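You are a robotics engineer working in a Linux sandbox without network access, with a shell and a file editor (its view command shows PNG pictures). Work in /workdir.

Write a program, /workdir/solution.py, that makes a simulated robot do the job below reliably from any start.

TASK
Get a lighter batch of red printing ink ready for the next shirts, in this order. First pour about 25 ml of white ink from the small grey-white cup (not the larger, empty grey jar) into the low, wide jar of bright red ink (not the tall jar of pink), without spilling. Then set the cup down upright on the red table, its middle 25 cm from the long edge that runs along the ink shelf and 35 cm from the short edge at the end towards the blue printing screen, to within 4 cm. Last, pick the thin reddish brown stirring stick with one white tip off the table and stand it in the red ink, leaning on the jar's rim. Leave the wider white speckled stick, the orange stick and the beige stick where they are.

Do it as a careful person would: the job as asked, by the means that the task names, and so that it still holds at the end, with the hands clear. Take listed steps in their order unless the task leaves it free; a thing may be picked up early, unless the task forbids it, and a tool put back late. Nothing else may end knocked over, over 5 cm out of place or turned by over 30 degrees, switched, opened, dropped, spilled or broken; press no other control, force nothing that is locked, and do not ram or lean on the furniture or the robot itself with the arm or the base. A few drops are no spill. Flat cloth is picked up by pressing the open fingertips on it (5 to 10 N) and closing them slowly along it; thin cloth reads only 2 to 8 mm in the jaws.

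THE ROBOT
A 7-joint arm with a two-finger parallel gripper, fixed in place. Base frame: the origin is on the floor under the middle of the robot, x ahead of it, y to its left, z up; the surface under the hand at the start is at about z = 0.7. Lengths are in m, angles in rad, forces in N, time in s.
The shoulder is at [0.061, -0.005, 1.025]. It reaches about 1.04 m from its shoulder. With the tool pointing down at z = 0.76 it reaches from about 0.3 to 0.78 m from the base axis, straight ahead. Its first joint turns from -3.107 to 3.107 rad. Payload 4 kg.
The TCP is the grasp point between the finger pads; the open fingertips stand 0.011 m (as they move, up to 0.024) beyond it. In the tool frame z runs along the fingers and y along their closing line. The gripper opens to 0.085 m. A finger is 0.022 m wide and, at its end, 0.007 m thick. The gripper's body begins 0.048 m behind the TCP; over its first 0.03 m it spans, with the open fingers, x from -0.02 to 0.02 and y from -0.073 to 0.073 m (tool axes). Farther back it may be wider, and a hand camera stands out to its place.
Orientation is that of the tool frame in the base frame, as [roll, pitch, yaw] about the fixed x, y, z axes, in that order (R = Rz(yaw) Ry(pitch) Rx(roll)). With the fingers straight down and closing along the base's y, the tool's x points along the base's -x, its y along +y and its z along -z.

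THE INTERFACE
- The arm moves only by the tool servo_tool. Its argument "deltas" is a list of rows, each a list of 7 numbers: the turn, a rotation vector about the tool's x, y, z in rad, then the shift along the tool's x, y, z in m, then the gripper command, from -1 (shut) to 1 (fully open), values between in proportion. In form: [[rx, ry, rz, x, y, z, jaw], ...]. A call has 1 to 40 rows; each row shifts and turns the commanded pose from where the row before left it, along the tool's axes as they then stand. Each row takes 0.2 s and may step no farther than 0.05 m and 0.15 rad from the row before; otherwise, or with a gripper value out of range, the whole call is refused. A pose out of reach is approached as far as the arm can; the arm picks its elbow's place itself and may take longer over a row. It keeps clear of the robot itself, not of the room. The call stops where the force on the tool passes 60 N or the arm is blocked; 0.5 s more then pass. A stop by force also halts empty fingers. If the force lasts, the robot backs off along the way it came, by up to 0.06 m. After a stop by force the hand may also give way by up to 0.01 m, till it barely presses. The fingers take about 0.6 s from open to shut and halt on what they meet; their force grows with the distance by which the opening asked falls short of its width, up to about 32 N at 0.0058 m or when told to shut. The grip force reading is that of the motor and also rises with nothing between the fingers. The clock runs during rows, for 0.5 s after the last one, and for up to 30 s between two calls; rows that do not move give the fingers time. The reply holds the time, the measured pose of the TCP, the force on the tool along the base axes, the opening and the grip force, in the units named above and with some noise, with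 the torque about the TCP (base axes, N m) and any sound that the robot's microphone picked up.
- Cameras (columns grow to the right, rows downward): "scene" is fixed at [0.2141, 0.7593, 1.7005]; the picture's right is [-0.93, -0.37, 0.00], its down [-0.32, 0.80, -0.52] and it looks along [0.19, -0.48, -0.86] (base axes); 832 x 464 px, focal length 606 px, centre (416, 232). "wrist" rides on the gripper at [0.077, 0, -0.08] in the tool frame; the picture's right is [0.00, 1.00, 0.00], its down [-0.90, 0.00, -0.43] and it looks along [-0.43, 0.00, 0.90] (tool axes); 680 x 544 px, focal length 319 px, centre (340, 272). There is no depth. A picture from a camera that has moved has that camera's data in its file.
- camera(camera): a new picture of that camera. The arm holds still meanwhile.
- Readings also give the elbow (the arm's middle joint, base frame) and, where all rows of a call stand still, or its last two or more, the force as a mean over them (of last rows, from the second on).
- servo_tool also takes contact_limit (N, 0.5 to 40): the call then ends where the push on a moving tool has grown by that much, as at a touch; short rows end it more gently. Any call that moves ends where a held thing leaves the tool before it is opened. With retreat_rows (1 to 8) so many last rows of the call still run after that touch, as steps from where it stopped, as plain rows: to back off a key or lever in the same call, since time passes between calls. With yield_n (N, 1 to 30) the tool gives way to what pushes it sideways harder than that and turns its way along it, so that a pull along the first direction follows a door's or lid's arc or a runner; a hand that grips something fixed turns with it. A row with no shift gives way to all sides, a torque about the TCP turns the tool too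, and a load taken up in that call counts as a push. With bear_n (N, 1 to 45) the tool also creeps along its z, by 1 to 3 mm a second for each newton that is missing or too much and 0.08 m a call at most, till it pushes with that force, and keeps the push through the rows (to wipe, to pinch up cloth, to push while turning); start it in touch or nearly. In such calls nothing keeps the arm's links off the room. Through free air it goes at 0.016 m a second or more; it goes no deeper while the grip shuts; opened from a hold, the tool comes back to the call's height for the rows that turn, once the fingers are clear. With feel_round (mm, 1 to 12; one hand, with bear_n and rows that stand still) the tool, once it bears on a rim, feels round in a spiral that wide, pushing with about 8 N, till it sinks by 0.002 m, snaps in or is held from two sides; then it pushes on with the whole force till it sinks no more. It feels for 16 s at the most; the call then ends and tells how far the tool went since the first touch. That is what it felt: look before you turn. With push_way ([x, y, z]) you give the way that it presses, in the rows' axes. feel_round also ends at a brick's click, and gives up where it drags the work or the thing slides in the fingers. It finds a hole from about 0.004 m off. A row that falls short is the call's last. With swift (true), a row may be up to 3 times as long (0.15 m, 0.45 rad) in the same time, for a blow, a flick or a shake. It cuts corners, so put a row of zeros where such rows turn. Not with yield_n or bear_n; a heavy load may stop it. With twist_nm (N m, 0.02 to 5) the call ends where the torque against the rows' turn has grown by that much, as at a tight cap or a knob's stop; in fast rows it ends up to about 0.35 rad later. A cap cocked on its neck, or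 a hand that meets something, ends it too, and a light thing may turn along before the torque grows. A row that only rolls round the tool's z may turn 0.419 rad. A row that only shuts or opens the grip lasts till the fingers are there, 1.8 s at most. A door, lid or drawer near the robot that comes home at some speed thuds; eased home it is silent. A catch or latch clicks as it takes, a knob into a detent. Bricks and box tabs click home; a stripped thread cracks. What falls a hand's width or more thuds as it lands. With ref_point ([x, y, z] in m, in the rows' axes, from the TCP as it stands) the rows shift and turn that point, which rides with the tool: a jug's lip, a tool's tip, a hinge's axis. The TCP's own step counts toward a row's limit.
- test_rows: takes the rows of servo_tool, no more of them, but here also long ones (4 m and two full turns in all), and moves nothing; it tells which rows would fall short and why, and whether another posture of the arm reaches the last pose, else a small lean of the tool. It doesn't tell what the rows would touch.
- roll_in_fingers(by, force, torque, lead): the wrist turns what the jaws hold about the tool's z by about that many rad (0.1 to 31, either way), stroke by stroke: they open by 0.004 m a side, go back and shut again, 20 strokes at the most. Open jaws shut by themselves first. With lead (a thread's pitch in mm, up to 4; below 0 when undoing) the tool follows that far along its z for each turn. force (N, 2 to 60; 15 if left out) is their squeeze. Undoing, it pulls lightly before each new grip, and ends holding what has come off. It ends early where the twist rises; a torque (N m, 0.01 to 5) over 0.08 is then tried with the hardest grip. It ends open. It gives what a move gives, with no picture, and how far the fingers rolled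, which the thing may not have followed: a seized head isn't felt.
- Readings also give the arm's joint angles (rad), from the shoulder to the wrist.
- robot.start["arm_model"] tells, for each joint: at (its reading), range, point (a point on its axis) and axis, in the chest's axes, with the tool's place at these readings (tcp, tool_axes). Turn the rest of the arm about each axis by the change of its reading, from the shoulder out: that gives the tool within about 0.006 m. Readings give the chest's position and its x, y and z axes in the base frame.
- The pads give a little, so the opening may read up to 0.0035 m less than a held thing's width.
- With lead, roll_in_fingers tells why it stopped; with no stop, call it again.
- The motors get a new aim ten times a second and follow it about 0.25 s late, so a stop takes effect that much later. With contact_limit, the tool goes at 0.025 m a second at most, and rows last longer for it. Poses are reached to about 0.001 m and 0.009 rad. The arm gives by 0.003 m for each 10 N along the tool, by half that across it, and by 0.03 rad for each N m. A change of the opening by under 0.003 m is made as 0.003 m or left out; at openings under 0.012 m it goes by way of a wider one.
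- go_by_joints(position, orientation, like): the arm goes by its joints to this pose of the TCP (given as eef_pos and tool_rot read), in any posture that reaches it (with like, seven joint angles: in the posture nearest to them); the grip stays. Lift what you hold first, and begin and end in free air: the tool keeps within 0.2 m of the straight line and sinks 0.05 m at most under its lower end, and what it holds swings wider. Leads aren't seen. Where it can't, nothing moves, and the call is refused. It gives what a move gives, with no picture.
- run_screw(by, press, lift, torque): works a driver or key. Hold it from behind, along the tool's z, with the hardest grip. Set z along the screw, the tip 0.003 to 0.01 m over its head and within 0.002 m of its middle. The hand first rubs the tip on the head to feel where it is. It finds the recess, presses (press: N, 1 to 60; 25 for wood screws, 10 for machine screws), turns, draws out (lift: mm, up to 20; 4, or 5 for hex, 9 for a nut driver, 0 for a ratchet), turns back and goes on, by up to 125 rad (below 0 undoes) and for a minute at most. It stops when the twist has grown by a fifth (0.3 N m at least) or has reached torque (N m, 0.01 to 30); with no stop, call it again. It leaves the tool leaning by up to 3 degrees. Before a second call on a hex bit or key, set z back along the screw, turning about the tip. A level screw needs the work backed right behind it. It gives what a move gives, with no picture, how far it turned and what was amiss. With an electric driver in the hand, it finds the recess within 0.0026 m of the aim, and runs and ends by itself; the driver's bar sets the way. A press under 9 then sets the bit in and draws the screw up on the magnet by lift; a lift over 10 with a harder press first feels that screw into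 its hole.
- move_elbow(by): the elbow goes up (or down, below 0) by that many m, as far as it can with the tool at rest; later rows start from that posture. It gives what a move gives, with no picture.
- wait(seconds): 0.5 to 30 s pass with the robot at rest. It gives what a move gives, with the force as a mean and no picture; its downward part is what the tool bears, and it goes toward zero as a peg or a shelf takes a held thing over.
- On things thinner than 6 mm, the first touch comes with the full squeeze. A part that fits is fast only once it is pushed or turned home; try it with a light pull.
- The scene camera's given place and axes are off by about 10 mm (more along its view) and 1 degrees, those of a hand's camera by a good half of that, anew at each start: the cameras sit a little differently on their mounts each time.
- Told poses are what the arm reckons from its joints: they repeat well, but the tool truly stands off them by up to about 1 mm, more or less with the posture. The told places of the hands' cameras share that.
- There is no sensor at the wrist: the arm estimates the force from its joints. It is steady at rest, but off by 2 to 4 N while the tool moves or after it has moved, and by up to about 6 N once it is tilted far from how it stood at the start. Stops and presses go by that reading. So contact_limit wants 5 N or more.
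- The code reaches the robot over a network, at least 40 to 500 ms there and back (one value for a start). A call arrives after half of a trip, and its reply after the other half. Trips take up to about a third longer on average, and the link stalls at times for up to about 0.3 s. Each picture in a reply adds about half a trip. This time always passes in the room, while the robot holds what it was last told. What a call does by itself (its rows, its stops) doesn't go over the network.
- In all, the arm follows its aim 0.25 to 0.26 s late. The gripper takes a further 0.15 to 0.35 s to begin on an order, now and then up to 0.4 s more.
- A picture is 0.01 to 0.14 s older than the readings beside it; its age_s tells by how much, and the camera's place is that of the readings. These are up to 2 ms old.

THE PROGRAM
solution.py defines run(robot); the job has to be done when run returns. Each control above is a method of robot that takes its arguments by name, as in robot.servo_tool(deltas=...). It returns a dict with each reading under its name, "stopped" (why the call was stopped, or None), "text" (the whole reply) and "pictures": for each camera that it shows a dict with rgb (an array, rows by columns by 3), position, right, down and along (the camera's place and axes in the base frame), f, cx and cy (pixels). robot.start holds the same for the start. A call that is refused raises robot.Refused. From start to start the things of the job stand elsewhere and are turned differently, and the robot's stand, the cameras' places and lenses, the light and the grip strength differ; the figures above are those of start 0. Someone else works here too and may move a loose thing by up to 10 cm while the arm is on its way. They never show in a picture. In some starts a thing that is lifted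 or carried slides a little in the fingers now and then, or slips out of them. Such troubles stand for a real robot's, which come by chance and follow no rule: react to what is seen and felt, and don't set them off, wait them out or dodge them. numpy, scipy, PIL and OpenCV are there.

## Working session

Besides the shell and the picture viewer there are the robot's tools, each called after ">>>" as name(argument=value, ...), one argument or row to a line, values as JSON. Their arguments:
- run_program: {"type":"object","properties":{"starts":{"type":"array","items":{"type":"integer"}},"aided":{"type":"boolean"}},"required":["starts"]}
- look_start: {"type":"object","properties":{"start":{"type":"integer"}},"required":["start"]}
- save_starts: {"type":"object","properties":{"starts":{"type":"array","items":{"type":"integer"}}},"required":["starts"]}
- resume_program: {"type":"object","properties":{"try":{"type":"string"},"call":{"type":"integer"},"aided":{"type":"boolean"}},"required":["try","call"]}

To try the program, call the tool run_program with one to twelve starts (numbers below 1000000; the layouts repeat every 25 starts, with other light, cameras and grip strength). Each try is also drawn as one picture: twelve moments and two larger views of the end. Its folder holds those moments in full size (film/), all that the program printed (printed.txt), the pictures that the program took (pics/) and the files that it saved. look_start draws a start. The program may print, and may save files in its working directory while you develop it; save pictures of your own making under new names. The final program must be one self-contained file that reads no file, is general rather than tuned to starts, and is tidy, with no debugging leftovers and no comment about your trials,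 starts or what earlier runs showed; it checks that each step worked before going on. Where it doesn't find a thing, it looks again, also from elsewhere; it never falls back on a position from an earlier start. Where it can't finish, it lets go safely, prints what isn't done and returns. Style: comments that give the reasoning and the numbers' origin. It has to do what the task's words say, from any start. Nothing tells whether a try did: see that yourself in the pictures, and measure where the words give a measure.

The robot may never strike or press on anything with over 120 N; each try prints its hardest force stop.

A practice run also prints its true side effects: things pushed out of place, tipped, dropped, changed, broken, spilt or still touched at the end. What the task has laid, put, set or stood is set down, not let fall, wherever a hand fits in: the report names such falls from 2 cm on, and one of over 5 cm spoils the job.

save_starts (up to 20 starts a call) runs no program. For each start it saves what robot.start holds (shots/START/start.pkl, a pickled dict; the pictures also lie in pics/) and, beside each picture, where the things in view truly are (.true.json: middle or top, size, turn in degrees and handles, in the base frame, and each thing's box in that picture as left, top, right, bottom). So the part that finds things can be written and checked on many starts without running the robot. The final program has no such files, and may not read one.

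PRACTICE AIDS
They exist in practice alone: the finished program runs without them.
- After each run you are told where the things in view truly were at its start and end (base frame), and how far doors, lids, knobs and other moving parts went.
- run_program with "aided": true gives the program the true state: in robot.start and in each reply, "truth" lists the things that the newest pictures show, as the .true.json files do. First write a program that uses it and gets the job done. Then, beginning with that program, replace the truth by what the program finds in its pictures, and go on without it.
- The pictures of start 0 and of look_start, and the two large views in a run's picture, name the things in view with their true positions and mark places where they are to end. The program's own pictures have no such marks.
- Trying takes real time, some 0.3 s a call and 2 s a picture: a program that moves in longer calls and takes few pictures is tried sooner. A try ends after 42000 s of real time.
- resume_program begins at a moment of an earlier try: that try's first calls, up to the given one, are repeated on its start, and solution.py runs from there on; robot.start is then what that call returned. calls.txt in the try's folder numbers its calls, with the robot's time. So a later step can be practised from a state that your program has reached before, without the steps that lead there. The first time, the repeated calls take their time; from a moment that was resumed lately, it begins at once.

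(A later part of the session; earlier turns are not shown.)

```bash
cd /workdir && cat src/e_job.py
```

```text
# ---------------------------------------------------------------- the job

CLEAR_Z = TABLE_Z + 0.29       # 7 cm over the tallest things on the table
# Leaning by 40 degrees, the palm stays behind the cup, and the hand ends as far the other
# way when the cup is tipped. The pads sit just under the rim.
GRASP_LEAN = rad(40)
GRASP_DEPTH = 0.021
CARRY_HEIGHT = 0.11            # clears the red jar by 2.5 cm
SIDES = rad([0, -20, 20, -40, 40])
LIP_AHEAD = 0.01               # of the jar's middle; thick ink falls straight down or creeps back
LOOK_TILT = rad(55)            # bares the upper wall; 160 ml would just reach the lip
ROCK = rad(8)                  # a paste that has set starts again after about 5 degrees
LIP_GAP = 0.018                # between the tipped cup and the jar's rim
SHED = rad([24, 12])           # back from the pouring tilt: too flat to pour, and the lip is still lowest

# What the hand may hold, as balls (x, y, z, radius) in its own frame. The cup's frame sits in
# the middle of its rim, the stick's under the end of its white tip, which may sag by 2 cm.
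STICK = "stick"
BALLS = {CUP: np.array([(*(0.034 * heading(a) - depth * UP), 0.008)
                        for a in rad(np.arange(0, 360, 30.0)) for depth in (0.007, 0.047, 0.087)]),
         STICK: np.array([(-s, 0, sag * (s / STICK_PIVOT - 1), 0.007)
                          for s in np.linspace(0.005, 0.21, 15) for sag in (0, 0.02)])}


class Job:
    def __init__(self, robot):
        self.robot = robot
        self.arm = Arm(robot)
        self.views = []            # pictures with an empty hand
        self.rims = {}             # vessel: the middle of its rim, as last seen standing
        self.stick = None          # its frame, as last seen lying
        self.stick_home = None     # the same, as first seen
        self.by_its_end = False    # whether the fingers have it where they need it for the jar
        self.stick_way = None      # the bearing of its foot, once it has been over the jar
        self.load = None           # CUP, STICK or None
        self.hold = None           # the tool's pose in the load's frame
        self.taken_from = None     # the load's frame when the fingers closed on it
        self.misses = []           # places where a close look did not show the vessel sought
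        self.fill = None           # ml of white ink before the cup was first tipped
        self.tipped = False
        self.poured = False
        self.steeper = {PASTE: 0, RUNNY: 0}        # added to the tilt after too little ran out

    # ------------------------------------------------------------ looking

    def look(self):
        view = self.arm.look()
        if self.load is CUP:
            rim, axes = self.load_pose()
            view.hide(rim + 1.08 * CUP.radius * heading(rad(np.arange(0, 360, 15.0))) @ axes.T)
        elif self.load is None:
            self.views.append(view)
        return view

    def look_from(self, poses):
        """A picture from the first of these high poses that the arm can get to."""
        self.arm.rise(CLEAR_Z)
        for pose in poses:
            if self.load and self.arm.reaches(self.route(pose)):
                self.travel(pose)
                return self.look()
            if not self.load and self.arm.jump(pose):
                return self.look()
        raise Retry("the arm cannot get to a place to look from")

    def look_towards(self, azimuth, lean=GRASP_LEAN):
        """A wide picture from half way out; a held cup stays upright. Far to the side the arm
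        meets its own stand, so there the hand turns instead."""
        return self.look_from([Pose(at_height(0.49 * heading(share * azimuth), TABLE_Z + 0.49),
                                    tool_axes(azimuth, lean)) for share in (1, 0.8, 0.6, 0.4)])

    def fan(self):
        """Three pictures that cover the table between them."""
        return [self.look_towards(self.towards_table + aside) for aside in rad([-35, 0, 35])]

    def look_at(self, target, swing=0.0, beyond=0.0, height=0.4):
        """A close picture with an empty hand, turned by `swing` from straight outward. The
        camera stands `beyond` the target, or as near to that as the arm reaches with ease."""
        outward, way = heading(bearing(target)), bearing(target) + swing
        camera = at_height(target, TABLE_Z + height) + beyond * heading(way)
        options = []
        for back in np.arange(-0.09, 0.16, 0.015):
            axes = tool_axes(way - swing * max(back, 0) / 0.3, CAMERA_LEAN + np.arctan2(back, 0.3))
            pose = Pose(camera - back * outward - axes @ CAMERA, axes)
            options.append((self.arm.stretch([pose]) + 0.1 * abs(back), back, pose))
        return self.look_from([pose for *_, pose in sorted(options)])

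    def search(self, vessel, views):
        """Take the vessel's place from pictures of the whole table. The true one scores over
        0.45, and other jars under it; a place that has let a close look down ranks lower."""
        found = [(score - 0.15 * sum(level_distance(place, miss) < 0.04 for miss in self.misses), *place)
                 for score, place in rim_candidates(views, vessel, self.table.middle, self.table.half,
                                                    self.table.axes) if score > 0.3]
        if found:
            self.rims[vessel] = np.array(max(found)[1:])
        return bool(found)

    def search_again(self, vessel):
        """The fixed camera adds the table's near edge, which the fingers hide from the hand's."""
        views = self.fan() + [View(self.robot.camera(camera="scene")["pictures"]["scene"], np.zeros(6))]
        if not self.search(vessel, views):
            raise Retry(f"the {vessel.name} does not stand anywhere in view")

    def see(self, vessel, view):
        """Take the vessel's place from this picture; how far it is from the last, None if unseen."""
        rim = find_rim(view, vessel, self.rims[vessel])
        if rim is None:
            return None
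        moved = level_distance(rim.middle, self.rims[vessel])
        self.rims[vessel] = rim.middle
        return moved

    def confirm(self, vessel, within):
        """Look from where the hand is whether the vessel still stands where the plan has it."""
        moved = self.see(vessel, self.look())
        if moved is None or moved > within:
            raise Retry(f"the {vessel.name} is not where it was")

    def confirm_jar(self):
        """The same with a full hand, which has to search by itself if the jar is out of sight."""
        moved = self.see(JAR, self.look())
        if moved is None:
            self.search_again(JAR)
        if moved is None or moved > 0.01:
            raise Retry("the red jar is not where it was")

    def locate(self, vessel):
        """A fresh fix on the vessel from above, with an empty hand; returns the picture."""
        for swing in rad([0, 40, -40]):
            view = self.look_at(self.rims[vessel], swing)
            if self.see(vessel, view) is not None:
                return view
            self.misses.append(self.rims[vessel])
            self.search_again(vessel)
        raise Retry(f"the {vessel.name}'s rim cannot be made out")

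    def survey(self):
        start = self.robot.start["pictures"]
        scene = View(start["scene"], np.zeros(6))
        self.views = self.views or [self.arm.view(start["wrist"])]
        try:
            self.towards_table = Table([scene, *self.views]).direction
        except Retry:
            self.towards_table = bearing(self.arm.pose.place)
        self.fan()
        self.table = Table(self.views)
        self.towards_table = bearing(self.table.middle)
        for vessel in (CUP, JAR):
            if not self.search(vessel, [scene, *self.views]):
                self.search_again(vessel)
        self.calibrate()
        self.find_spot()
        for swing in rad([-45, 45]):
            self.look_at(self.spot, swing, beyond=0.08)
        self.room = Room(self.table, self.views, [(rim, v.radius) for v, rim in self.rims.items()])
        self.search_stick(self.views[::-1])

    def calibrate(self):
        """Solve for the hand camera's mounting error from views all round both vessels."""
        for vessel in (JAR, CUP):
            self.locate(vessel)
            for swing in rad([-60, 0, 60]):
                self.see(vessel, self.look_at(self.rims[vessel], swing, beyond=0.07))
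        sightings = {vessel: list(filter(None, (find_rim(view, vessel, rim, 0.03) for view in self.views)))
                     for vessel, rim in self.rims.items()}
        # Sightings from before a vessel was moved do not fit in; the worst go one by one.
        while min(map(len, sightings.values())) >= 3:
            mount, circles, misses = solve_mount(sightings)
            vessel = max(misses, key=lambda v: max(misses[v]))
            if max(misses[vessel]) < 0.0008:
                self.arm.mount[:] = mount
                self.rims = circles
                return
            del sightings[vessel][np.argmax(misses[vessel])]
        del self.views[1:]
        raise Retry("the views of the cup and the jar do not agree")

    def find_spot(self):
        """Where the cup is to stand. The shelf lies along the edge away from the robot."""
        table = self.table = Table(self.views)
        end = table.screen_end(self.views)
        for side in (1, -1, 0.7, -0.7):
            if not end:
                corner = table.point(side * (table.half[0] + 0.25), table.half[1])
                end = table.screen_end([self.look_towards(bearing(corner), rad(65))])
        if not end:
            raise Retry("the blue printing screen is not in view")
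        for axis, side, aim in ((0, end, (end, 0)), (1, 1, (-0.3 * end, 1))):
            if not table.settle_edge(self.views, axis, side):
                self.look_at(table.point(*table.half * aim), beyond=-0.2, height=0.5)
                if not table.settle_edge(self.views, axis, side):
                    raise Retry("the table's edges cannot be made out")
        self.spot = table.point(end * (table.half[0] + TABLE_HANDLE - FROM_SCREEN_EDGE),
                                table.half[1] - FROM_SHELF_EDGE)

    # ------------------------------------------------------------ planning

    def load_pose(self):
        axes = self.arm.pose.axes @ self.hold.axes.T
        return Pose(self.arm.pose.place - axes @ self.hold.place, axes)

    def carrying(self, place, axes):
        """The tool's pose that puts the load's frame here."""
        return Pose(place + axes @ self.hold.place, axes @ self.hold.axes)

    def clearance(self, poses, target=None):
        """The least gap between the hand or its load and the things around, along these poses.
        The load may come as near to `target` as it likes, and so may an empty hand."""
        parts = [(HAND, None if self.load else target)]
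        if self.load:
            own = BALLS[self.load]
            parts.append((np.column_stack([(own[:, :3] - self.hold.place) @ self.hold.axes, own[:, 3]]), target))
        path, gaps = poses[:1] + between(poses, 0.02, 0.15), []
        for balls, allowed in parts:
            points = np.array([pose.place + balls[:, :3] @ pose.axes.T for pose in path])
            gaps += [(self.room.gap(points) - balls[:, 3]).min()]
            gaps += [(vessel_gap(points, vessel, rim) - balls[:, 3]).min()
                     for vessel, rim in self.rims.items() if vessel not in (allowed, self.load)]
        return min(gaps)

    def route(self, goal):
        """Up, across at the lowest height that is clear, and down: what is carried low falls little."""
        for level in TABLE_Z + np.array([0, 0.19, 0.23, 0.27, 0.31, 0.36]):
            across = self.arm.sweep(raised(self.arm.pose, level), raised(goal, level))
            if self.clearance(across) > 0.015:
                break
        return across + [goal]

    def choose(self, options, what, target=None):
        """Of (cost, poses, label) options, the one with room to spare that the arm can follow.
        More than 3 cm of room gains nothing; costs are in the same measure."""
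        ranked = []
        for cost, poses, label in options:
            stretch = self.arm.stretch(poses)
            room = self.clearance(poses, target) if stretch < 0.07 else -1
            if room > 0:
                ranked.append((cost + stretch / 2 - min(room, 0.03), len(ranked), poses, label))
        for *_, poses, label in sorted(ranked)[:40]:
            if self.arm.reaches(self.route(poses[0]) + poses[1:]):
                return poses, label
        raise Retry(f"there is no room or no reach to {what}")

    @staticmethod
    def ways(place):
        """Bearings for the hand at this place, each with a small cost for being turned aside."""
        return [(0.006 * swing ** 2, bearing(place) + swing) for swing in rad(np.arange(-140, 141, 10.0))]

    def travel(self, goal):
        self.arm.move(self.route(goal))

    # ------------------------------------------------------------ holding and letting go

    def close_on(self, load, frame, opening):
        self.arm.grip(opening)
        self.load, self.hold, self.taken_from = load, relative(self.arm.pose, frame), frame

    def holds(self):
        """Whether the jaws squeeze something; empty ones shut to a reading of 0."""
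        return self.load is not None and self.arm.opening > 0.0005 and self.arm.reply["gripper_force"] > 8

    def let_go(self):
        """Open, draw the fingers back along themselves, and go up."""
        if self.load is CUP:
            self.rims[CUP] = at_height(self.load_pose().place, TABLE_Z + CUP.height)
        self.load = None
        self.arm.grip(min(self.arm.opening + 0.02, FULL_OPENING))
        if self.arm.pose.place[2] < CLEAR_Z - 0.05:
            back = shifted(self.arm.pose, -0.05 * self.arm.pose.axes[:, 2])
            self.arm.run_rows(self.arm.rows([back], 0.008, 0.1))
            self.arm.rise(CLEAR_Z)
        if self.arm.pose.place[2] < CLEAR_Z - 0.02:
            # A hand that leans far back runs into its wrist's stop, so it straightens as it goes on.
            upright = Pose(at_height(self.arm.pose.place, CLEAR_Z), tool_axes(way_of(self.arm.pose), 0))
            self.arm.run_rows(self.arm.rows([upright], 0.02, 0.1))
        self.arm.grip(FULL_OPENING)

    def put_back(self):
        """Set the load down where it was taken, or else where the hand is."""
        rest = shifted(self.carrying(*self.taken_from), -0.005 * UP)
        try:
            self.travel(shifted(rest, 0.035 * UP))
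            self.arm.feel([rest], 6, 0.003)
        except Retry:
            down = Pose(at_height(self.arm.pose.place, rest.place[2]), self.arm.pose.axes)
            self.arm.run_rows(self.arm.rows([down], 0.005, 0.1), contact_limit=6)
        self.let_go()

    def recover(self):
        """Get to where any step can start afresh: with the load held high, or the hand clear."""
        self.arm.wait(1)
        if self.holds():
< truncated lines 294-330 >
...up is None:
            self.put_back()
            raise Retry("the cup does not sit in the fingers as it should")
        self.hold = relative(self.arm.pose, cup)
        if ml and not self.tipped:
            # A jolt leaves ink on the wall, which can only make the level look too high.
            self.fill = min(ml, self.fill or ml)
        return ml

    def cup_hangs_low(self):
        """A slide takes up to 7 mm of the grip at once, and the pads need about 5 mm."""
        return self.load is CUP and -self.hold.place[2] < 0.013

    def pour_poses(self, way, side, tilts):
        """The cup tipped about its lip, which stays over the jar, as low as its wall or foot allows."""
        towards = heading(way + side)
        poses = []
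        for tilt in tilts:
            tip = tipped(way + side, tilt)
            rise = max(0, min(CUP.height * np.cos(tilt), (JAR.radius + LIP_AHEAD) / np.tan(tilt + 1e-6)))
            lip = self.rims[JAR] + (rise + LIP_GAP) * UP + LIP_AHEAD * towards
            poses.append(self.carrying(lip - CUP.radius * tip @ towards, tip @ turn(way * UP)))
        return poses

    def before_jar(self, way):
        """From here the camera sees the whole jar over the upright cup."""
        place = at_height(self.rims[JAR] - 0.14 * heading(way), TABLE_Z + CUP.height + CARRY_HEIGHT)
        return self.carrying(place, turn(way * UP))

    def reach_jar(self):
        """Bring the cup in front of the jar. Returns the hand's bearing, and how far aside from
        it the cup is to tip: that keeps the wrist nearer to the robot if the jar stands far out."""
        options = [(cost + 0.01 * abs(side),
                    [self.before_jar(way)] + self.pour_poses(way, side, rad(np.arange(0, 91, 15.0))),
                    (way, side))
                   for cost, way in self.ways(self.rims[JAR]) for side in SIDES]
        poses, plan = self.choose(options, "pour", JAR)
        self.travel(poses[0])
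        self.check_cup()
        if self.cup_hangs_low():
            raise Retry("the cup has slid too far down in the fingers")
        self.confirm_jar()
        return plan

    def cup_tilt(self):
        return np.arccos(min(self.load_pose().axes[2, 2], 1))

    def tip(self, plan, *tilts):
        """Tip the cup to each of these tilts in turn, without a pause."""
        stops = [self.cup_tilt(), *tilts]
        path = [tilt for start, end in zip(stops, stops[1:])
                for tilt in np.linspace(start, end, int(abs(end - start) / 0.12) + 2)[1:]]
        self.arm.move(self.pour_poses(*plan, path), step=0.03, angle=0.14)

    def watch_pour(self):
        """A picture over the tipped cup, which has to be in the fingers and over the jar."""
        view = self.look()
        if not self.holds():
            raise Retry("the cup is not in the fingers")
        if jar_match(view, self.rims[JAR]) < 0.55:
            raise Retry("the red jar is not where it was")
        return view

    def check_tipped_cup(self, view):
        """Measure how the cup sits: its weight may swing it back between the pads. Returns the
        kind of ink, None if unclear."""
        reckoned = self.load_pose()
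        # After one tipping the ink lies lower at the back, by about as much as the dose.
        level = self.fill - DOSE_ML * self.tipped
        cup, ink = seat_of_cup(view, reckoned, lambda *seen: ink_mark(*seen, level))
        if cup:
            # The marks on the wall are good to half a degree, so less than one is no swing.
            # A film that is running off gives no clear mark, and no swing is taken from it.
            swung = ink and cup.axes[:, 2] @ reckoned.axes[:, 2] < np.cos(rad(1))
            self.hold = relative(self.arm.pose, Pose(cup.place, cup.axes if swung else reckoned.axes))
        return ink

    def drain(self, plan, tilt, ink):
        """Hold the cup at this tilt until ink has run for DRAIN_TIME; False if it hardly would.
        A paste that rests behind the lip sets, so at first the cup is rocked back a little after
        each look. If it sets all the same, the clock stops until a wider rock has started it."""
        self.tip(plan, tilt - rad(1.5))
        view, moving, ran, flowed = self.watch_pour(), True, False, 0
        for rock in [ROCK] * 3 + [0] * 13:
            since, was_moving, before = self.arm.reply["t"], moving, view
            self.check_tipped_cup(view)
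            self.tip(plan, tilt - (rock if moving else 2 * ROCK), tilt)
            view = self.watch_pour()
            # Even its last slow flow changes nearly 1 % of the cup's mouth between two looks.
            moving = ink is RUNNY or ink_change(before, view, self.load_pose()) > 0.003
            # Unless it sinks into the red, the dose spreads over a tenth of the jar's mouth.
            ran |= ink_runs_over(view, self.load_pose()) or white_share(view, self.rims[JAR]) > 0.035
            if ran and moving and was_moving:
                flowed += self.arm.reply["t"] - since
            if flowed > DRAIN_TIME:
                break
        return flowed > DRAIN_TIME / 2

    def shed(self, plan, tilt):
        """A few ml cling to the outside of the lip, and would creep down to the cup's foot and on
        to the table. A paste flows only while it is kept moving, so they are rocked off over the jar."""
        for _ in range(4):
            self.tip(plan, *np.tile(tilt - SHED, 4))
            self.watch_pour()

    def pour(self):
        """The tilt alone decides how much stays in the cup, so a second go does not double the dose."""
        if self.poured:
            return
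        if self.cup_hangs_low():
            self.put_back()
        if self.load is not CUP:
            self.take_cup()
        plan = self.reach_jar()
        if not self.fill:
            raise Retry("the white ink's level cannot be made out")
        keep = self.fill - DOSE_ML
        try:
            self.tip(plan, LOOK_TILT)
            ink = self.check_tipped_cup(self.watch_pour()) or self.check_tipped_cup(self.watch_pour()) or PASTE
            if self.cup_hangs_low():
                raise Retry("the cup has slid too far down in the fingers")
            tilt = ink.tilt + ink.per_ml * (110 - keep) + self.steeper[ink]
            self.poured = self.drain(plan, tilt, ink)
            self.shed(plan, tilt)
        finally:
            self.tipped = True
            self.tip(plan, 0)
        short = 0 if self.poured else DOSE_ML / 2
        if ink is RUNNY:
            # It lies level again at once, and can be measured to about 5 ml.
            self.arm.wait(2)
            short = (self.check_cup() or keep + short) - keep
        self.poured = short < 8
        if not self.poured:
            self.steeper[ink] += ink.per_ml * (short - 3)
            raise Retry("too little ink has run out")

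    def cup_down_poses(self, spot, way):
        standing = self.carrying(at_height(spot, TABLE_Z + CUP.height), turn(way * UP))
        return [shifted(standing, CARRY_HEIGHT * UP), standing, shifted(standing, -0.05 * standing.axes[:, 2])]

    def cup_stands_on_spot(self):
        self.locate(CUP)
        return level_distance(self.rims[CUP], self.spot) < 0.025

    def set_cup_down(self):
        if self.load is not CUP:
            if self.cup_stands_on_spot():
                return
            self.take_cup()
        # The spot is given to within 4 cm; a third of that may be spent on keeping clear.
        spots = [self.spot, *(self.spot + 0.013 * heading(rad(np.arange(0, 360, 60.0))))]
        options = [(cost + level_distance(spot, self.spot) / 2, self.cup_down_poses(spot, way), (spot, way))
                   for spot in spots for cost, way in self.ways(spot)]
        (above, standing, _), plan = self.choose(options, "set the cup down")
        self.travel(above)
        self.check_cup()
        self.arm.move([shifted(self.cup_down_poses(*plan)[1], 0.02 * UP)], step=0.015)
        self.check_cup()
        standing = self.cup_down_poses(*plan)[1]
        if not self.arm.feel([shifted(standing, 0.01 * UP), shifted(standing, -0.012 * UP)], 6, 0.003):
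            raise Retry("the table did not take the cup")
        self.let_go()
        if not self.cup_stands_on_spot():
            raise Retry("the cup does not stand on its spot")

    # ------------------------------------------------------------ the stick

    def search_stick(self, views):
        """Take the stick's place from the first of these pictures that shows it on the table."""
        for view in views:
            view.hide(self.rims[JAR] + JAR.radius * heading(rad(np.arange(0, 360, 15.0))))
            self.stick = find_stick(view, self.table)
            if self.stick:
                return True
        return False

    def roam(self):
        """Pictures of the whole table, then from other sides, in case a finger or a jar hid something."""
        yield from self.fan()
        for swing in rad([-50, 50, 0]):
            for target in (self.rims[JAR], self.spot):
                yield self.look_at(target, swing, beyond=-0.1)

    def locate_stick(self):
        """A fresh fix on the stick from above; it is searched for if it is not where it last lay."""
        for _ in range(2):
            if not self.stick and not self.search_stick(self.roam()):
                break
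            if self.search_stick([self.look_at(self.stick.place - 0.06 * self.stick.axes[:, 0])]):
                return
        raise Retry("the stick does not lie anywhere in view")

    def take_stick(self):
        """By its brown end if there is room for the hand, or else wherever there is."""
        self.locate_stick()
        stick, way = self.stick, bearing(self.stick.axes[:, 0])
        self.stick_home = self.stick_home or stick
        grips = [(0, STICK_GRIP, way)] + [(0.05 + 0.1 * abs(grip - STICK_LENGTH / 2), grip, way + flip)
                                          for grip in np.arange(0.03, 0.19, 0.01) for flip in (0, np.pi)]
        options = [(cost, [Pose(stick.place - grip * heading(way) + height * UP, tool_axes(hand_way, 0))
                           for height in (0.15, 0.04, 0.02)], cost == 0)
                   for cost, grip, hand_way in grips]
        (above, ready, low), self.by_its_end = self.choose(options, "take the stick")
        self.arm.grip(0.03)
        self.travel(above)
        self.arm.move([ready], step=0.015)
        # Once the stick has been at the jar, it may have no white left to go by.
        if self.by_its_end and self.stick_way is None and not stick_lies_at(self.arm.look(), stick):
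            raise Retry("the stick is not where it was")
        # The stick is only 4 mm thick, so the fingers close along the table's felt height.
        if not self.arm.feel([shifted(low, -0.01 * UP)], 7, 0.003):
            raise Retry("the fingers did not reach the table")
        self.close_on(STICK, stick, 0)
        if not STICK_THICKNESS / 2 < self.arm.opening < STICK_WIDTH + 0.004:
            self.let_go()
        else:
            self.arm.move([above], step=0.01)
        if not self.holds():
            raise Retry("the stick is not in the fingers")

    def lay_stick_clear(self):
        """Lay it where it first lay. Crosswise to the arm, it suits the hand either way round."""
        middle = self.stick_home.place - STICK_LENGTH / 2 * self.stick_home.axes[:, 0]
        frames = [Pose(middle + STICK_LENGTH / 2 * heading(way), turn(way * UP))
                  for way in bearing(middle) + rad([-90, 90])]
        self.stick = self.taken_from = min(frames, key=lambda frame: level_distance(frame.place, self.rims[JAR]))
        self.put_back()

    def check_stick(self):
        """Measure how the stick sits in the fingers. The pads hold only its 4 mm of edge, so a
        stick that has sagged and then meets the jar's floor too early may spring out of them."""
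        if not self.holds():
            raise Retry("the stick is not in the fingers")
        frame = self.load_pose()
        swing = turn(stick_sag(self.arm.look().seen_from(frame)) * frame.axes[:, 1])
        reach = STICK_PIVOT * frame.axes[:, 0]
        self.hold = relative(self.arm.pose, Pose(frame.place - reach + swing @ reach, swing @ frame.axes))

    def stick_poses(self, way, roll):
        """Level over the jar, where the camera sees it; sloping as it is to rest, with the tip over
        the mouth; sunk to 5 mm over the jar's floor and rim; the hand drawn back."""
        def pose(forward, up, slope):
            axes = tipped(way, slope) @ turn(way * UP) @ turn([roll, 0, 0])
            return self.carrying(self.rims[JAR] + forward * heading(way) + up * UP, axes)

        rest = pose(STICK_FOOT, JAR_FLOOR - JAR.height + 0.005, STICK_SLOPE)
        return [pose(0.11, 0.07, 0), pose(STICK_FOOT, 0.03, STICK_SLOPE), rest,
                shifted(rest, -0.05 * rest.axes[:, 2])]

    def stick_leans(self):
        return self.stick_way is not None and stick_leans_in(self.locate(JAR), self.rims[JAR], self.stick_way)

    def stand_stick(self):
        if self.load is not STICK:
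            if self.stick_leans():
                return
            self.take_stick()
        if not self.by_its_end:
            self.lay_stick_clear()
            raise Retry("the stick had to be laid in the open first")
        options = [(0.2 * cost + 0.02 * abs(roll), self.stick_poses(way, roll), (way, roll))
                   for cost, way in self.ways(self.rims[JAR]) for roll in rad([0, -20, 20, -35, 35])]
        poses, plan = self.choose(options, "stand the stick in the jar", JAR)
        self.travel(poses[0])
        self.confirm_jar()
        self.check_stick()
        self.stick_way = plan[0]
        self.arm.move([self.stick_poses(*plan)[1]])
        self.check_stick()
        rest = self.stick_poses(*plan)[2]
        self.arm.move([shifted(rest, 0.025 * UP)], step=0.01)
        self.arm.feel([rest], 7, 0.003)
        self.let_go()
        if not self.stick_leans():
            raise Retry("the stick is not seen leaning in the jar")

    # ------------------------------------------------------------ all of it

    def attempt(self, step):
        """Run a step until it works. Each step starts from what the hand holds and sees."""
        for _ in range(8):
            try:
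                return step()
            except Retry as trouble:
                reason = str(trouble)
                print(f"Setback: {reason}.")
                self.recover()
        raise GiveUp(reason)


def run(robot):
    job = Job(robot)
    steps = [(job.survey, "finding the things"), (job.pour, "pouring the white ink"),
             (job.set_cup_down, "setting the cup down"), (job.stand_stick, "standing the stick in the ink")]
    try:
        while steps:
            job.attempt(steps[0][0])
            del steps[0]
    except (GiveUp, Retry, robot.Refused) as trouble:
        print(f"Stopped: {trouble}. Not done: {', '.join(name for _, name in steps)}.")
        if job.load:
            job.put_back()
```

View /workdir/v/m.png

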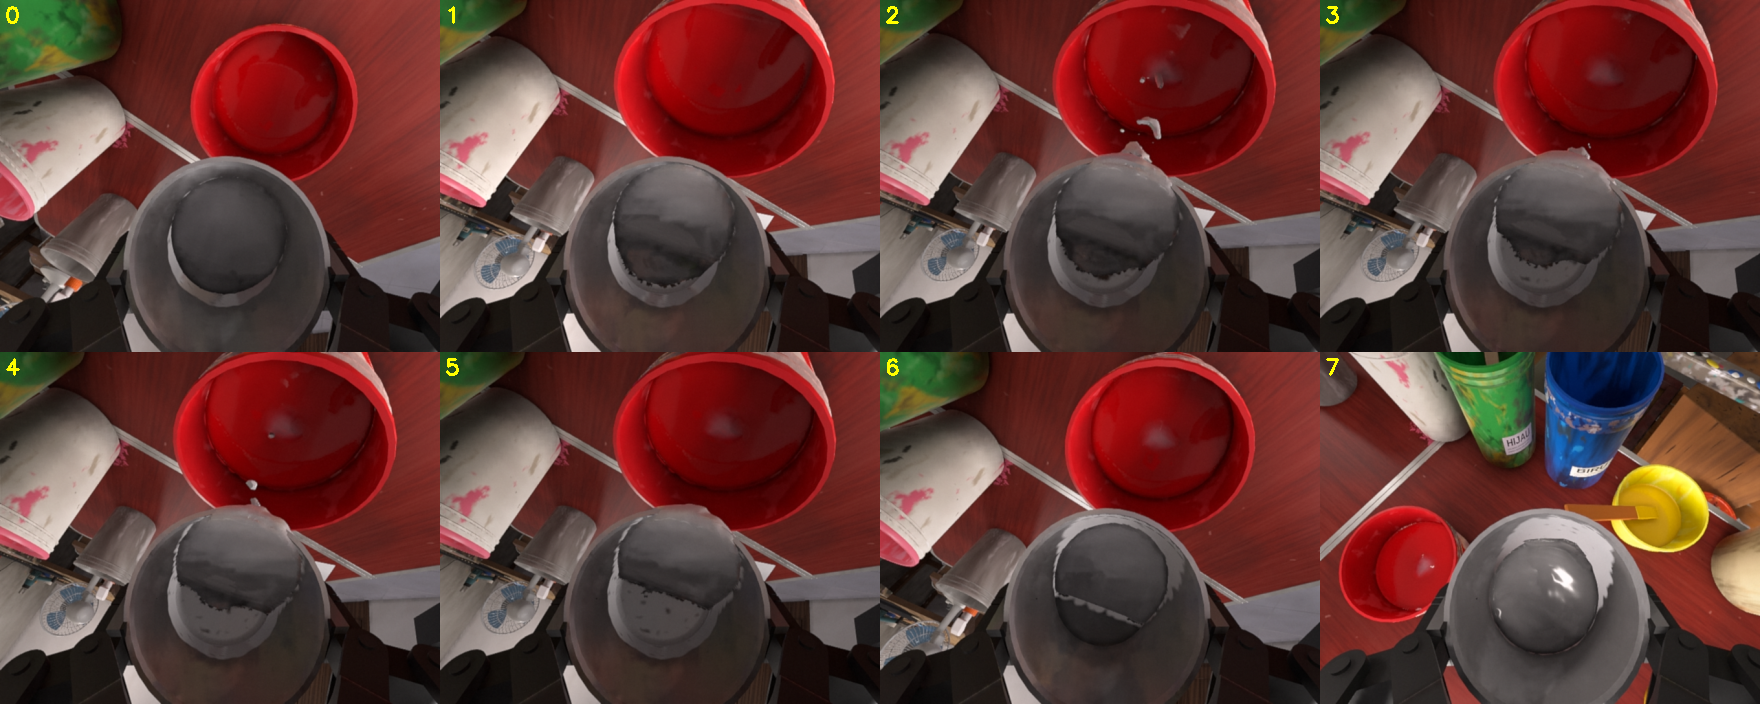

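```bash
cd /workdir && sed -n 288,335p src/e_job.py && cat dev/x_dump.py && cat dev/wrap.py && ls runs | tail -15 && cat runs/046_start312/printed.txt
```

```text
        self.let_go()

    def recover(self):
        """Get to where any step can start afresh: with the load held high, or the hand clear."""
        self.arm.wait(1)
        if self.holds():
            self.arm.rise(self.carrying(*self.taken_from).place[2] + CARRY_HEIGHT)
        else:
            self.let_go()

    # ------------------------------------------------------------ the cup

    @staticmethod
    def grasp_poses(rim, way):
        """Above, behind and at the grasp, and lifted. The way in is level, so that the cup's
        round wall meets the pads gently if it is off the middle."""
        grasp = Pose(rim - GRASP_DEPTH * UP, tool_axes(way, GRASP_LEAN))
        behind = shifted(grasp, -0.035 * heading(way))
        return [shifted(behind, CARRY_HEIGHT * UP), behind, grasp, shifted(grasp, CARRY_HEIGHT * UP)]

    def take_cup(self):
        self.locate(CUP)
        options = [(cost, self.grasp_poses(self.rims[CUP], way), way) for cost, way in self.ways(self.rims[CUP])]
        (above, behind, *_), way = self.choose(options, "take the cup", CUP)
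        self.travel(above)
        self.confirm(CUP, 0.006)
        if self.arm.feel([behind]):
            raise Retry("the hand met something beside the cup")
        self.confirm(CUP, 0.006)
        _, behind, grasp, lifted = self.grasp_poses(self.rims[CUP], way)
        if self.arm.feel([behind, grasp]):
            raise Retry("the fingers met the cup")
        self.close_on(CUP, Pose(self.rims[CUP], turn(way * UP)), 0)
        self.check_cup()
        self.arm.move([lifted], step=0.01)
        self.check_cup()

    def check_cup(self):
        """Measure how the upright cup sits in the fingers; returns its ml of ink, None if unclear."""
        if not self.holds():
            raise Retry("the cup is not in the fingers")
        cup, ml = seat_of_cup(self.arm.look(), self.load_pose(), ink_level)
        if cup is None:
            self.put_back()
            raise Retry("the cup does not sit in the fingers as it should")
        self.hold = relative(self.arm.pose, cup)
        if ml and not self.tipped:
            # A jolt leaves ink on the wall, which can only make the level look too high.

def mini(robot):
    job = Job.__new__(Job); arm = job.arm = Arm.__new__(Arm); job.robot = arm.robot = robot
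    arm.jaw = -1; arm.mount = np.zeros(6); arm.read(robot.start); arm.shoulder = np.array([0.061, 0, 1.025]); arm.hand_length = 0.3
    job.rims = {JAR: np.array([0.354, 0.513, 0.785])}; job.load = CUP; job.views = []
    job.hold = Pose(np.array([0.4, 0.7, -21.3]) / 1e3, tool_axes(0, GRASP_LEAN))
    return job, rad([-4.6, -20])
def jar_match(*a): return 1
def _run(robot):
    job, plan = mini(robot); arm = job.arm
    tilt = job.cup_tilt(); print('tilt', np.degrees(tilt))
    if tilt > 1:
        for _ in range(4): arm.look(); arm.wait(1.15)
        job.shed(plan, rad(74.1)); job.tip(plan, 0)
    job.rims[JAR] = np.array([0.36, 0.33, 0.785]); plan = rad([10, -45])
    arm.move([job.pour_poses(*plan, [0])[0]])
    job.tip(plan, rad(90))
    try: job.tip(plan, rad(105))
    except Retry as e: print(e)
    top = job.cup_tilt()
    for _ in range(12): job.tip(plan, top - ROCK, top)
    arm.look(); print('top', np.degrees(top), (true_of(job, TN[CUP]) or {}).get('tilt'))
    job.tip(plan, 0)


# ================= development only
import pickle, time, traceback, sys
TRACE = open('trace.txt', 'w')
class Rec:
    def __init__(s, robot):
        s._r = robot; s.start = robot.start; s.Refused = robot.Refused; s.log = [('start', robot.start)]; s.t = 0
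    def __getattr__(s, name):
        f = getattr(s._r, name)
        def call(**kw):
            st = [x.name for x in traceback.extract_stack()[:-1] if x.name not in ('call', 'run', 'do', '<module>', 'wrapped', 'run_rows')]
            tag = '/'.join(st[-4:])
            try: d = f(**kw)
            except s._r.Refused as e:
                print('REFUSED', name, tag, str(e)[:200], file=TRACE); raise
            s.t = d.get('t', s.t)
            if name == 'test_rows':
                if 'every row' not in d['text']: print('  test_rows:', d['text'][:160].replace('\n', ' '), file=TRACE)
            else:
                d = dict(d); d['call'] = (name, kw); s.log.append((tag, d))
            if d.get('stopped'): print(f'[{s.t}] stop in {tag}:', d['stopped'][:60], d.get('eef_pos'), file=TRACE)
            if 'sound' in d.get('text', '').lower(): print(f'[{s.t}] SOUND', tag, [l for l in d['text'].split('\n') if 'sound' in l.lower()])
            return d
        return call
def trace(cls, name, show):
    f = getattr(cls, name)
    def wrapped(self, *a, **k):
        t0 = time.process_time(); r = f(self, *a, **k)
        try: print(f'[{self.robot.t}] {name}:', show(self, r, *a, **k), file=TRACE, flush=True)
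        except Exception as e: print('trace failed', name, repr(e))
        return r
    setattr(cls, name, wrapped)
mm = lambda v: np.round(np.array(v, float) * 1e3, 1).tolist()
def true_of(job, name):
    for _, d in reversed(job.robot.log):
        for t in d.get('truth') or []:
            if t['name'] == name and not (name == 'stirring stick' and abs(t['size'][2] - 0.215) > 0.001): return t
TN = {CUP: 'white mixing cup', JAR: 'red ink jar'}
def err(job, v):
    t = true_of(job, TN[v]); return mm(job.rims[v] - [*t['centre'][:2], 0.7 + v.height]) if t else mm(job.rims[v])
trace(Job, 'calibrate', lambda j, r: ('mount', mm(j.arm.mount[:3]), np.round(np.degrees(j.arm.mount[3:]), 2).tolist(), err(j, CUP), err(j, JAR)))
def spot_show(j, r):
    tb = true_of(j, 'folding table')
    if not tb: return mm(j.spot)
    y = rad(tb['yaw']); o = j.spot - tb['top']
    return 'uv', mm([o @ heading(y), o @ heading(y + np.pi / 2)]), 'half', mm(j.table.half)
trace(Job, 'find_spot', spot_show)
trace(Job, 'see', lambda j, r, v, view: (v.name, None if r is None else mm(r), err(j, v)))
trace(Job, 'search', lambda j, r, v, views: (v.name, r, err(j, v) if r else None))
def choose_show(j, r, options, what, but=None):
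    lab = r[1]; lab = lab if isinstance(lab, tuple) else (lab,)
    az = bearing(r[0][1].place)
    return what, [round(np.degrees(l)) if np.ndim(l) == 0 else mm(l - j.spot) for l in lab if l is not None], 'az', round(np.degrees(az)), 'room', mm(j.clearance(r[0], but)), 'stretch', mm(j.arm.stretch(r[0]))
trace(Job, 'choose', choose_show)
def cup_show(j, r):
    p = j.load_pose(); t = true_of(j, TN[CUP])
    return 'hold', mm(j.hold.place), 'ml', r and round(float(r), 1), 'w', j.arm.opening, j.arm.reply['gripper_force'], t and (mm(p.place - 0.047 * p.axes[:, 2] - t['centre']), t['tilt'])
trace(Job, 'check_cup', cup_show)
def stick_show(j, r, *a):
    t = true_of(j, 'stirring stick'); r = j.stick
    return r and (mm(r.place - 0.1075 * r.axes[:, 0] - (t['centre'] if t else 0)), round(float(np.degrees(bearing(r.axes[:, 0]))), 1), t and t['yaw'])
trace(Job, 'search_stick', stick_show)
def kind(ink): return 'paste' if ink is PASTE else 'runny' if ink is RUNNY else None
trace(Job, 'check_tipped_cup', lambda j, r, view: (kind(r), 'tilt', round(float(np.degrees(j.cup_tilt())), 2), 'true', (true_of(j, TN[CUP]) or {}).get('tilt'), mm(j.hold.place), j.arm.opening))
trace(Job, 'drain', lambda j, r, plan, tilt, ink: (r, 'aim', round(float(np.degrees(tilt)), 2), 'fill', round(float(j.fill), 1)))
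_white, _match = white_share, jar_match
def white_share(*a):
    r = _white(*a); print('   white', round(r * 100), end='', file=TRACE); return r
_chg = ink_change; CH = []
def ink_change(*a):
    r = _chg(*a); CH.append(round(float(r) * 1e3, 1)); print('   change', CH[-1], end='', file=TRACE); return r
_over = ink_runs_over
def ink_runs_over(*a):
    r = _over(*a); print('   over', r, end='', file=TRACE); return r
def jar_match(*a):
    r = _match(*a); print('   match', round(r, 2), end='', file=TRACE); return r
_run = run
def run(robot):
    rec = Rec(robot)
    try: _run(rec)
    except Exception: traceback.print_exc(file=sys.stdout)
    finally:
        print('end at', rec.t, 'calls', len(rec.log), 'low elbow', min(d['elbow'][2] for _, d in rec.log if 'elbow' in d)); pickle.dump(rec.log, open('log.pkl', 'wb'))
def sag_show(j, r):
    p = j.load_pose(); t = true_of(j, 'stirring stick')
    return 'sag', round(float(np.degrees(np.arcsin(np.clip(-j.hold.axes[0, 2], -1, 1)))), 1), 'tilt', round(float(np.degrees(np.arccos(-p.axes[2, 0]))), 1), t and (t['tilt'], mm(p.place - 0.1075 * p.axes[:, 0] + 0.002 * p.axes[:, 2] - t['centre']))
trace(Job, 'check_stick', sag_show)
trace(Job, 'stick_leans', lambda j, r: r)
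045_start220
045_start221
045_start222
045_start223
045_start224
046_start301
046_start303
046_start305
046_start308
046_start310
046_start312
046_start316
046_start319
046_start320
046_start324
```

```bash
cd /workdir && cat src/a_head.py src/d_arm.py
```

```text
"""Pour 25 ml of white ink into the red ink, set the cup down, stand the stick in the jar.

All things are found with the hand camera. Its mounting error is solved for from several
views of the two rims, because the open jaws clear the cup by only 2 mm a side.
Lengths are in m, in the base frame, unless a name or comment says otherwise.
"""
from collections import namedtuple
from copy import copy
from functools import cached_property

import cv2
import numpy as np
from scipy import ndimage
from scipy.optimize import least_squares
from scipy.spatial.transform import Rotation

rad = np.radians
UP = np.array([0.0, 0.0, 1.0])

# From the task's words.
TABLE_Z = 0.70
DOSE_ML = 25.0
FROM_SHELF_EDGE = 0.25
FROM_SCREEN_EDGE = 0.35

# The things' own measures: outer radius of the rim and its height over the table.
Vessel = namedtuple("Vessel", "name radius height")
CUP = Vessel("cup", 0.041, 0.094)
JAR = Vessel("red jar", 0.057, 0.085)
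CUP_BORE = 0.0385          # inner radius
JAR_BORE = 0.053           # inner radius at the rim
JAR_FLOOR = 0.004          # inner floor over the table
CUP_DEPTH = 0.09           # inner floor under the rim
STICK_LENGTH = 0.215
STICK_TIP = 0.085          # length of its white part
STICK_WIDTH = 0.011
STICK_TIP_WIDTH = 0.0112   # with the paint
STICK_THICKNESS = 0.004
TABLE_TRIM = 0.012         # pale metal strip round the red top
TABLE_HANDLE = 0.013       # the carrying handle widens the outline at a short edge

Pose = namedtuple("Pose", "place axes")      # axes: a frame's x, y and z as columns


class Retry(Exception):
    """A step went wrong in a way that a fresh look and another go may mend."""


class GiveUp(Exception):
    """A step cannot be finished; the message says why."""


def unit(vector):
    return vector / np.linalg.norm(vector)


def heading(angle):
    """Level unit vectors at these angles from the base's x."""
    return np.stack([np.cos(angle), np.sin(angle), np.zeros_like(angle, float)], -1)


def bearing(vector):
    return np.arctan2(vector[1], vector[0])


def wrap(angle):
    return (angle + np.pi) % (2 * np.pi) - np.pi


def at_height(point, z):
    return np.array([point[0], point[1], z])


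def level_distance(a, b):
    return np.hypot(a[0] - b[0], a[1] - b[1])


def tool_axes(way, lean):
    """Tool axes with the camera's side towards `way`, the fingers swung that way by `lean`."""
    x = np.cos(lean) * heading(way) + np.sin(lean) * UP
    z = np.sin(lean) * heading(way) - np.cos(lean) * UP
    return np.column_stack([x, np.cross(z, x), z])


def way_of(tool):
    """The bearing of the camera's side, however the tool leans."""
    return bearing(tool.axes[:, 1]) + np.pi / 2


def turn(rotation_vector):
    return Rotation.from_rotvec(rotation_vector).as_matrix()


def tipped(towards, angle):
    """The turn that tips an upright thing over towards this bearing."""
    return turn(angle * heading(towards + np.pi / 2))


def shifted(pose, shift):
    return Pose(pose.place + shift, pose.axes)


def raised(pose, z):
    return Pose(at_height(pose.place, max(pose.place[2], z)), pose.axes)


def relative(pose, frame):
    """`pose` as seen from `frame`."""
    return Pose((pose.place - frame.place) @ frame.axes, frame.axes.T @ pose.axes)


def between(poses, step, angle):
    """The path through these poses, after the first, in steps of at most this length and angle."""
    path = []
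    for start, end in zip(poses, poses[1:]):
        shift = end.place - start.place
        twist = Rotation.from_matrix(end.axes @ start.axes.T).as_rotvec()
        count = int(max(np.linalg.norm(shift) / step, np.linalg.norm(twist) / angle) - 1e-6) + 1
        path += [Pose(start.place + share * shift, turn(share * twist) @ start.axes)
                 for share in np.arange(1, count + 1) / count]
    return path


# ---------------------------------------------------------------- the arm

# The hand, its camera and the wrist as balls (x, y, z, radius) in the tool's frame.
HAND = np.array(
    [(x, side * y, z, r) for side in (-1, 1) for x, y, z, r in (
        (0, 0.047, 0, 0.013), (0, 0.048, -0.018, 0.014), (0, 0.054, -0.04, 0.02),
        (0, 0.05, -0.065, 0.025), (0.058, 0.028, -0.16, 0.03))]
    + [(0, 0, -0.08, 0.036), (0, 0, -0.115, 0.042), (0.08, 0, -0.09, 0.033), (0.055, 0, -0.125, 0.03)]
    + [(0, 0, z, 0.05) for z in (-0.16, -0.21, -0.26, -0.31)])
CAMERA = np.array([0.077, 0, -0.08])
CAMERA_LEAN = rad(25.5)        # the camera looks straight down when the tool leans by this much
FULL_OPENING = 0.085


class Arm:
    """Moves the tool along poses of the base frame, and takes the hand's pictures."""

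    def __init__(self, robot):
        self.robot = robot
        self.jaw = 1.0
        self.mount = np.zeros(6)
        self.read(robot.start)
        model, chest = robot.start["arm_model"], np.array(robot.start["chest position"])
        points = np.array(model["point"])
        self.shoulder = chest + points[1]
        self.hand_length = np.linalg.norm(points[5] - model["tcp"])

    def read(self, reply):
        self.reply = reply
        self.pose = Pose(np.array(reply["eef_pos"]),
                         Rotation.from_euler("xyz", reply["tool_rot"]).as_matrix())
        self.opening = reply["gripper_width"]
        return reply

    def rows(self, poses, step, angle, start=None):
        """Rows through these poses, from the measured pose unless `start` tells the commanded one."""
        path = [start or self.pose] + between([start or self.pose, *poses], step, angle)
        steps = [relative(end, start) for start, end in zip(path, path[1:])]
        return [[*Rotation.from_matrix(s.axes).as_rotvec().tolist(), *s.place.tolist(), self.jaw]
                for s in steps]

    def run_rows(self, rows, **options):
        """Why the rows ended early; None if they all ran."""
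        for first in range(0, len(rows), 40):
            reply = self.read(self.robot.servo_tool(deltas=rows[first:first + 40], **options))
            if reply["stopped"] or "out of reach" in reply["text"]:
                return reply["stopped"] or "out of reach"
        return None

    def move(self, poses, step=0.02, angle=0.1, start=None):
        """Move through free air; a row of 0.2 s covers `step` and `angle` at the most."""
        reason = self.run_rows(self.rows(poses, step, angle, start))
        if reason:
            raise Retry(f"the arm did not get there ({reason})")

    def feel(self, poses, force=10, step=0.005):
        """Move slowly, and stop at a touch; True if there was one. The force reading wanders
        by up to 4 N while the arm moves, so the limit has to lie above that."""
        reason = self.run_rows(self.rows(poses, step, 0.05), contact_limit=force)
        if reason and "force" not in reason:
            raise Retry(f"the arm did not get there ({reason})")
        return bool(reason)

    def rise(self, z):
        """Straight up to this height, or as far as the arm reaches."""
        if self.pose.place[2] < z - 0.005:
            self.run_rows(self.rows([raised(self.pose, z)], 0.02, 0.1))

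    def reaches(self, poses):
        rows = self.rows(poses, 1.0, 0.6)
        try:
            return "every row is in reach" in self.robot.test_rows(deltas=rows)["text"]
        except self.robot.Refused:
            return False

    def stretch(self, poses):
        """How far the wrist leaves the range in which the elbow is comfortably bent."""
        spans = np.array([np.linalg.norm(p.place - self.hand_length * p.axes[:, 2] - self.shoulder)
                          for p in poses])
        return max(0, spans.max() - 0.66, 0.33 - spans.min())

    def sweep(self, start, end):
        """Poses from `start` to `end` on an arc round the base. The hand turns so that its
        camera passes on the far side, because the last joint's stop lies on the near side."""
        azimuths = np.array([bearing(start.place), bearing(end.place)])
        azimuths[1] = azimuths[0] + wrap(azimuths[1] - azimuths[0])
        ways = np.array([way_of(start), way_of(end)])
        wound = np.array([np.clip(self.reply["joint angles"][6], -1, 1), 0])
        swing = np.diff(azimuths + wound + wrap(ways - azimuths - wound))[0]
        around = azimuths[1] - azimuths[0]
        unswung = Pose(turn(-around * UP) @ end.place, turn(-swing * UP) @ end.axes)
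        rest = Rotation.from_matrix(unswung.axes @ start.axes.T).as_rotvec()
        count = int(max(abs(swing), abs(around), np.linalg.norm(rest)) / 0.5) + 1
        return [Pose(turn(s * around * UP) @ (start.place + s * (unswung.place - start.place)),
                     turn(s * swing * UP) @ turn(s * rest) @ start.axes)
                for s in np.arange(count + 1) / count]

    def jump(self, pose):
        """Go to `pose` by the joints, with the elbow up and the wrist unwound; False if the arm
        cannot. The tool may sink by 5 cm on the way, so this is for high over the table."""
        azimuth = bearing(pose.place)
        like = [azimuth, 0.3, 0, 1.5, 0, 1.1, wrap(way_of(pose) - azimuth)]
        try:
            reply = self.robot.go_by_joints(
                position=pose.place.tolist(), like=np.array(like).tolist(),
                orientation=Rotation.from_matrix(pose.axes).as_euler("xyz").tolist())
        except self.robot.Refused:
            return False
        return not self.read(reply)["stopped"]

    def grip(self, opening):
        self.jaw = 2 * opening / FULL_OPENING - 1
        self.run_rows([[0] * 6 + [self.jaw]])
        self.wait(0.5)

    def wait(self, seconds):
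        return self.read(self.robot.wait(seconds=seconds))

    def view(self, picture):
        view = View(picture, self.mount)
        hide_hand(view, *self.pose, self.opening)
        return view

    def look(self):
        return self.view(self.robot.camera(camera="wrist")["pictures"]["wrist"])
```

```bash
cd /workdir && ls runs/046_start312 runs/046_start312/pics | head -120 && cat runs/046_start312/calls.txt | cut -c1-170 | sed -n 30,130p
```

```text
runs/046_start312:
calls.txt
film
film.png
pics
printed.txt
solution.py

runs/046_start312/pics:
000_scene.json
000_scene.png
000_wrist.json
000_wrist.png
003_wrist.json
003_wrist.png
005_wrist.json
005_wrist.png
009_wrist.json
009_wrist.png
011_wrist.json
011_wrist.png
014_wrist.json
014_wrist.png
016_wrist.json
016_wrist.png
019_wrist.json
019_wrist.png
021_wrist.json
021_wrist.png
024_wrist.json
024_wrist.png
026_wrist.json
026_wrist.png
029_wrist.json
029_wrist.png
032_wrist.json
032_wrist.png
035_wrist.json
035_wrist.png
038_wrist.json
038_wrist.png
041_wrist.json
041_wrist.png
044_wrist.json
044_wrist.png
049_wrist.json
049_wrist.png
051_wrist.json
051_wrist.png
055_wrist.json
055_wrist.png
056_wrist.json
056_wrist.png
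058_wrist.json
058_wrist.png
060_wrist.json
060_wrist.png
063_wrist.json
063_wrist.png
065_wrist.json
065_wrist.png
067_wrist.json
067_wrist.png
069_wrist.json
069_wrist.png
072_wrist.json
072_wrist.png
074_wrist.json
074_wrist.png
076_wrist.json
076_wrist.png
079_wrist.json
079_wrist.png
081_wrist.json
081_wrist.png
084_wrist.json
084_wrist.png
086_wrist.json
086_wrist.png
091_wrist.json
091_wrist.png
093_wrist.json
093_wrist.png
105_wrist.json
105_wrist.png
107_wrist.json
107_wrist.png
114_wrist.json
114_wrist.png
122_wrist.json
122_wrist.png
123_wrist.json
123_wrist.png
125_wrist.json
125_wrist.png
137_wrist.json
137_wrist.png
30 74.3 s servo_tool
31 74.3 s camera
32 79.4 s servo_tool
33 79.5 s camera
34 81.7 s servo_tool
35 83.4 s servo_tool
36 84.4 s wait
37 84.5 s camera
38 87.8 s servo_tool
39 87.8 s camera
40 88.2 s test_rows
41 91.6 s servo_tool
42 91.7 s camera
43 92.0 s camera
44 94.8 s servo_tool
45 94.9 s camera
46 96.3 s servo_tool
47 96.4 s camera
48 97.7 s servo_tool
49 97.8 s camera
50 99.4 s servo_tool
51 99.4 s camera
52 101.0 s servo_tool
53 101.1 s camera
54 102.3 s servo_tool
55 102.3 s camera
56 103.5 s servo_tool
57 103.5 s camera
58 104.7 s servo_tool
59 104.8 s camera
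60 105.9 s servo_tool
61 106.0 s camera
62 110.2 s servo_tool
63 110.3 s camera
64 114.1 s servo_tool
65 114.2 s camera
66 118.1 s servo_tool
67 118.2 s camera
68 122.1 s servo_tool
69 122.3 s camera
70 125.0 s servo_tool
71 125.1 s test_rows
72 129.4 s servo_tool
73 129.5 s camera
74 131.5 s servo_tool
75 131.6 s camera
76 134.6 s servo_tool
77 135.7 s servo_tool
78 136.8 s wait
79 138.8 s servo_tool
80 141.1 s servo_tool
81 141.9 s servo_tool
82 142.9 s wait
83 146.5 s go_by_joints
84 146.5 s camera
85 148.8 s go_by_joints
86 148.9 s camera
87 149.3 s test_rows
88 150.8 s servo_tool
89 151.9 s wait
90 154.6 s servo_tool
91 156.8 s servo_tool
92 156.9 s camera
93 159.2 s servo_tool
94 160.6 s servo_tool
95 161.6 s wait
96 164.8 s servo_tool
97 164.9 s test_rows
98 169.7 s servo_tool
99 169.8 s camera
100 170.1 s camera
101 173.0 s servo_tool
102 173.1 s camera
103 176.3 s servo_tool
104 178.6 s servo_tool
105 179.8 s servo_tool
106 180.9 s wait
107 183.0 s servo_tool
108 184.9 s servo_tool
109 186.7 s servo_tool
110 187.8 s wait
111 191.2 s go_by_joints
112 191.2 s camera
```

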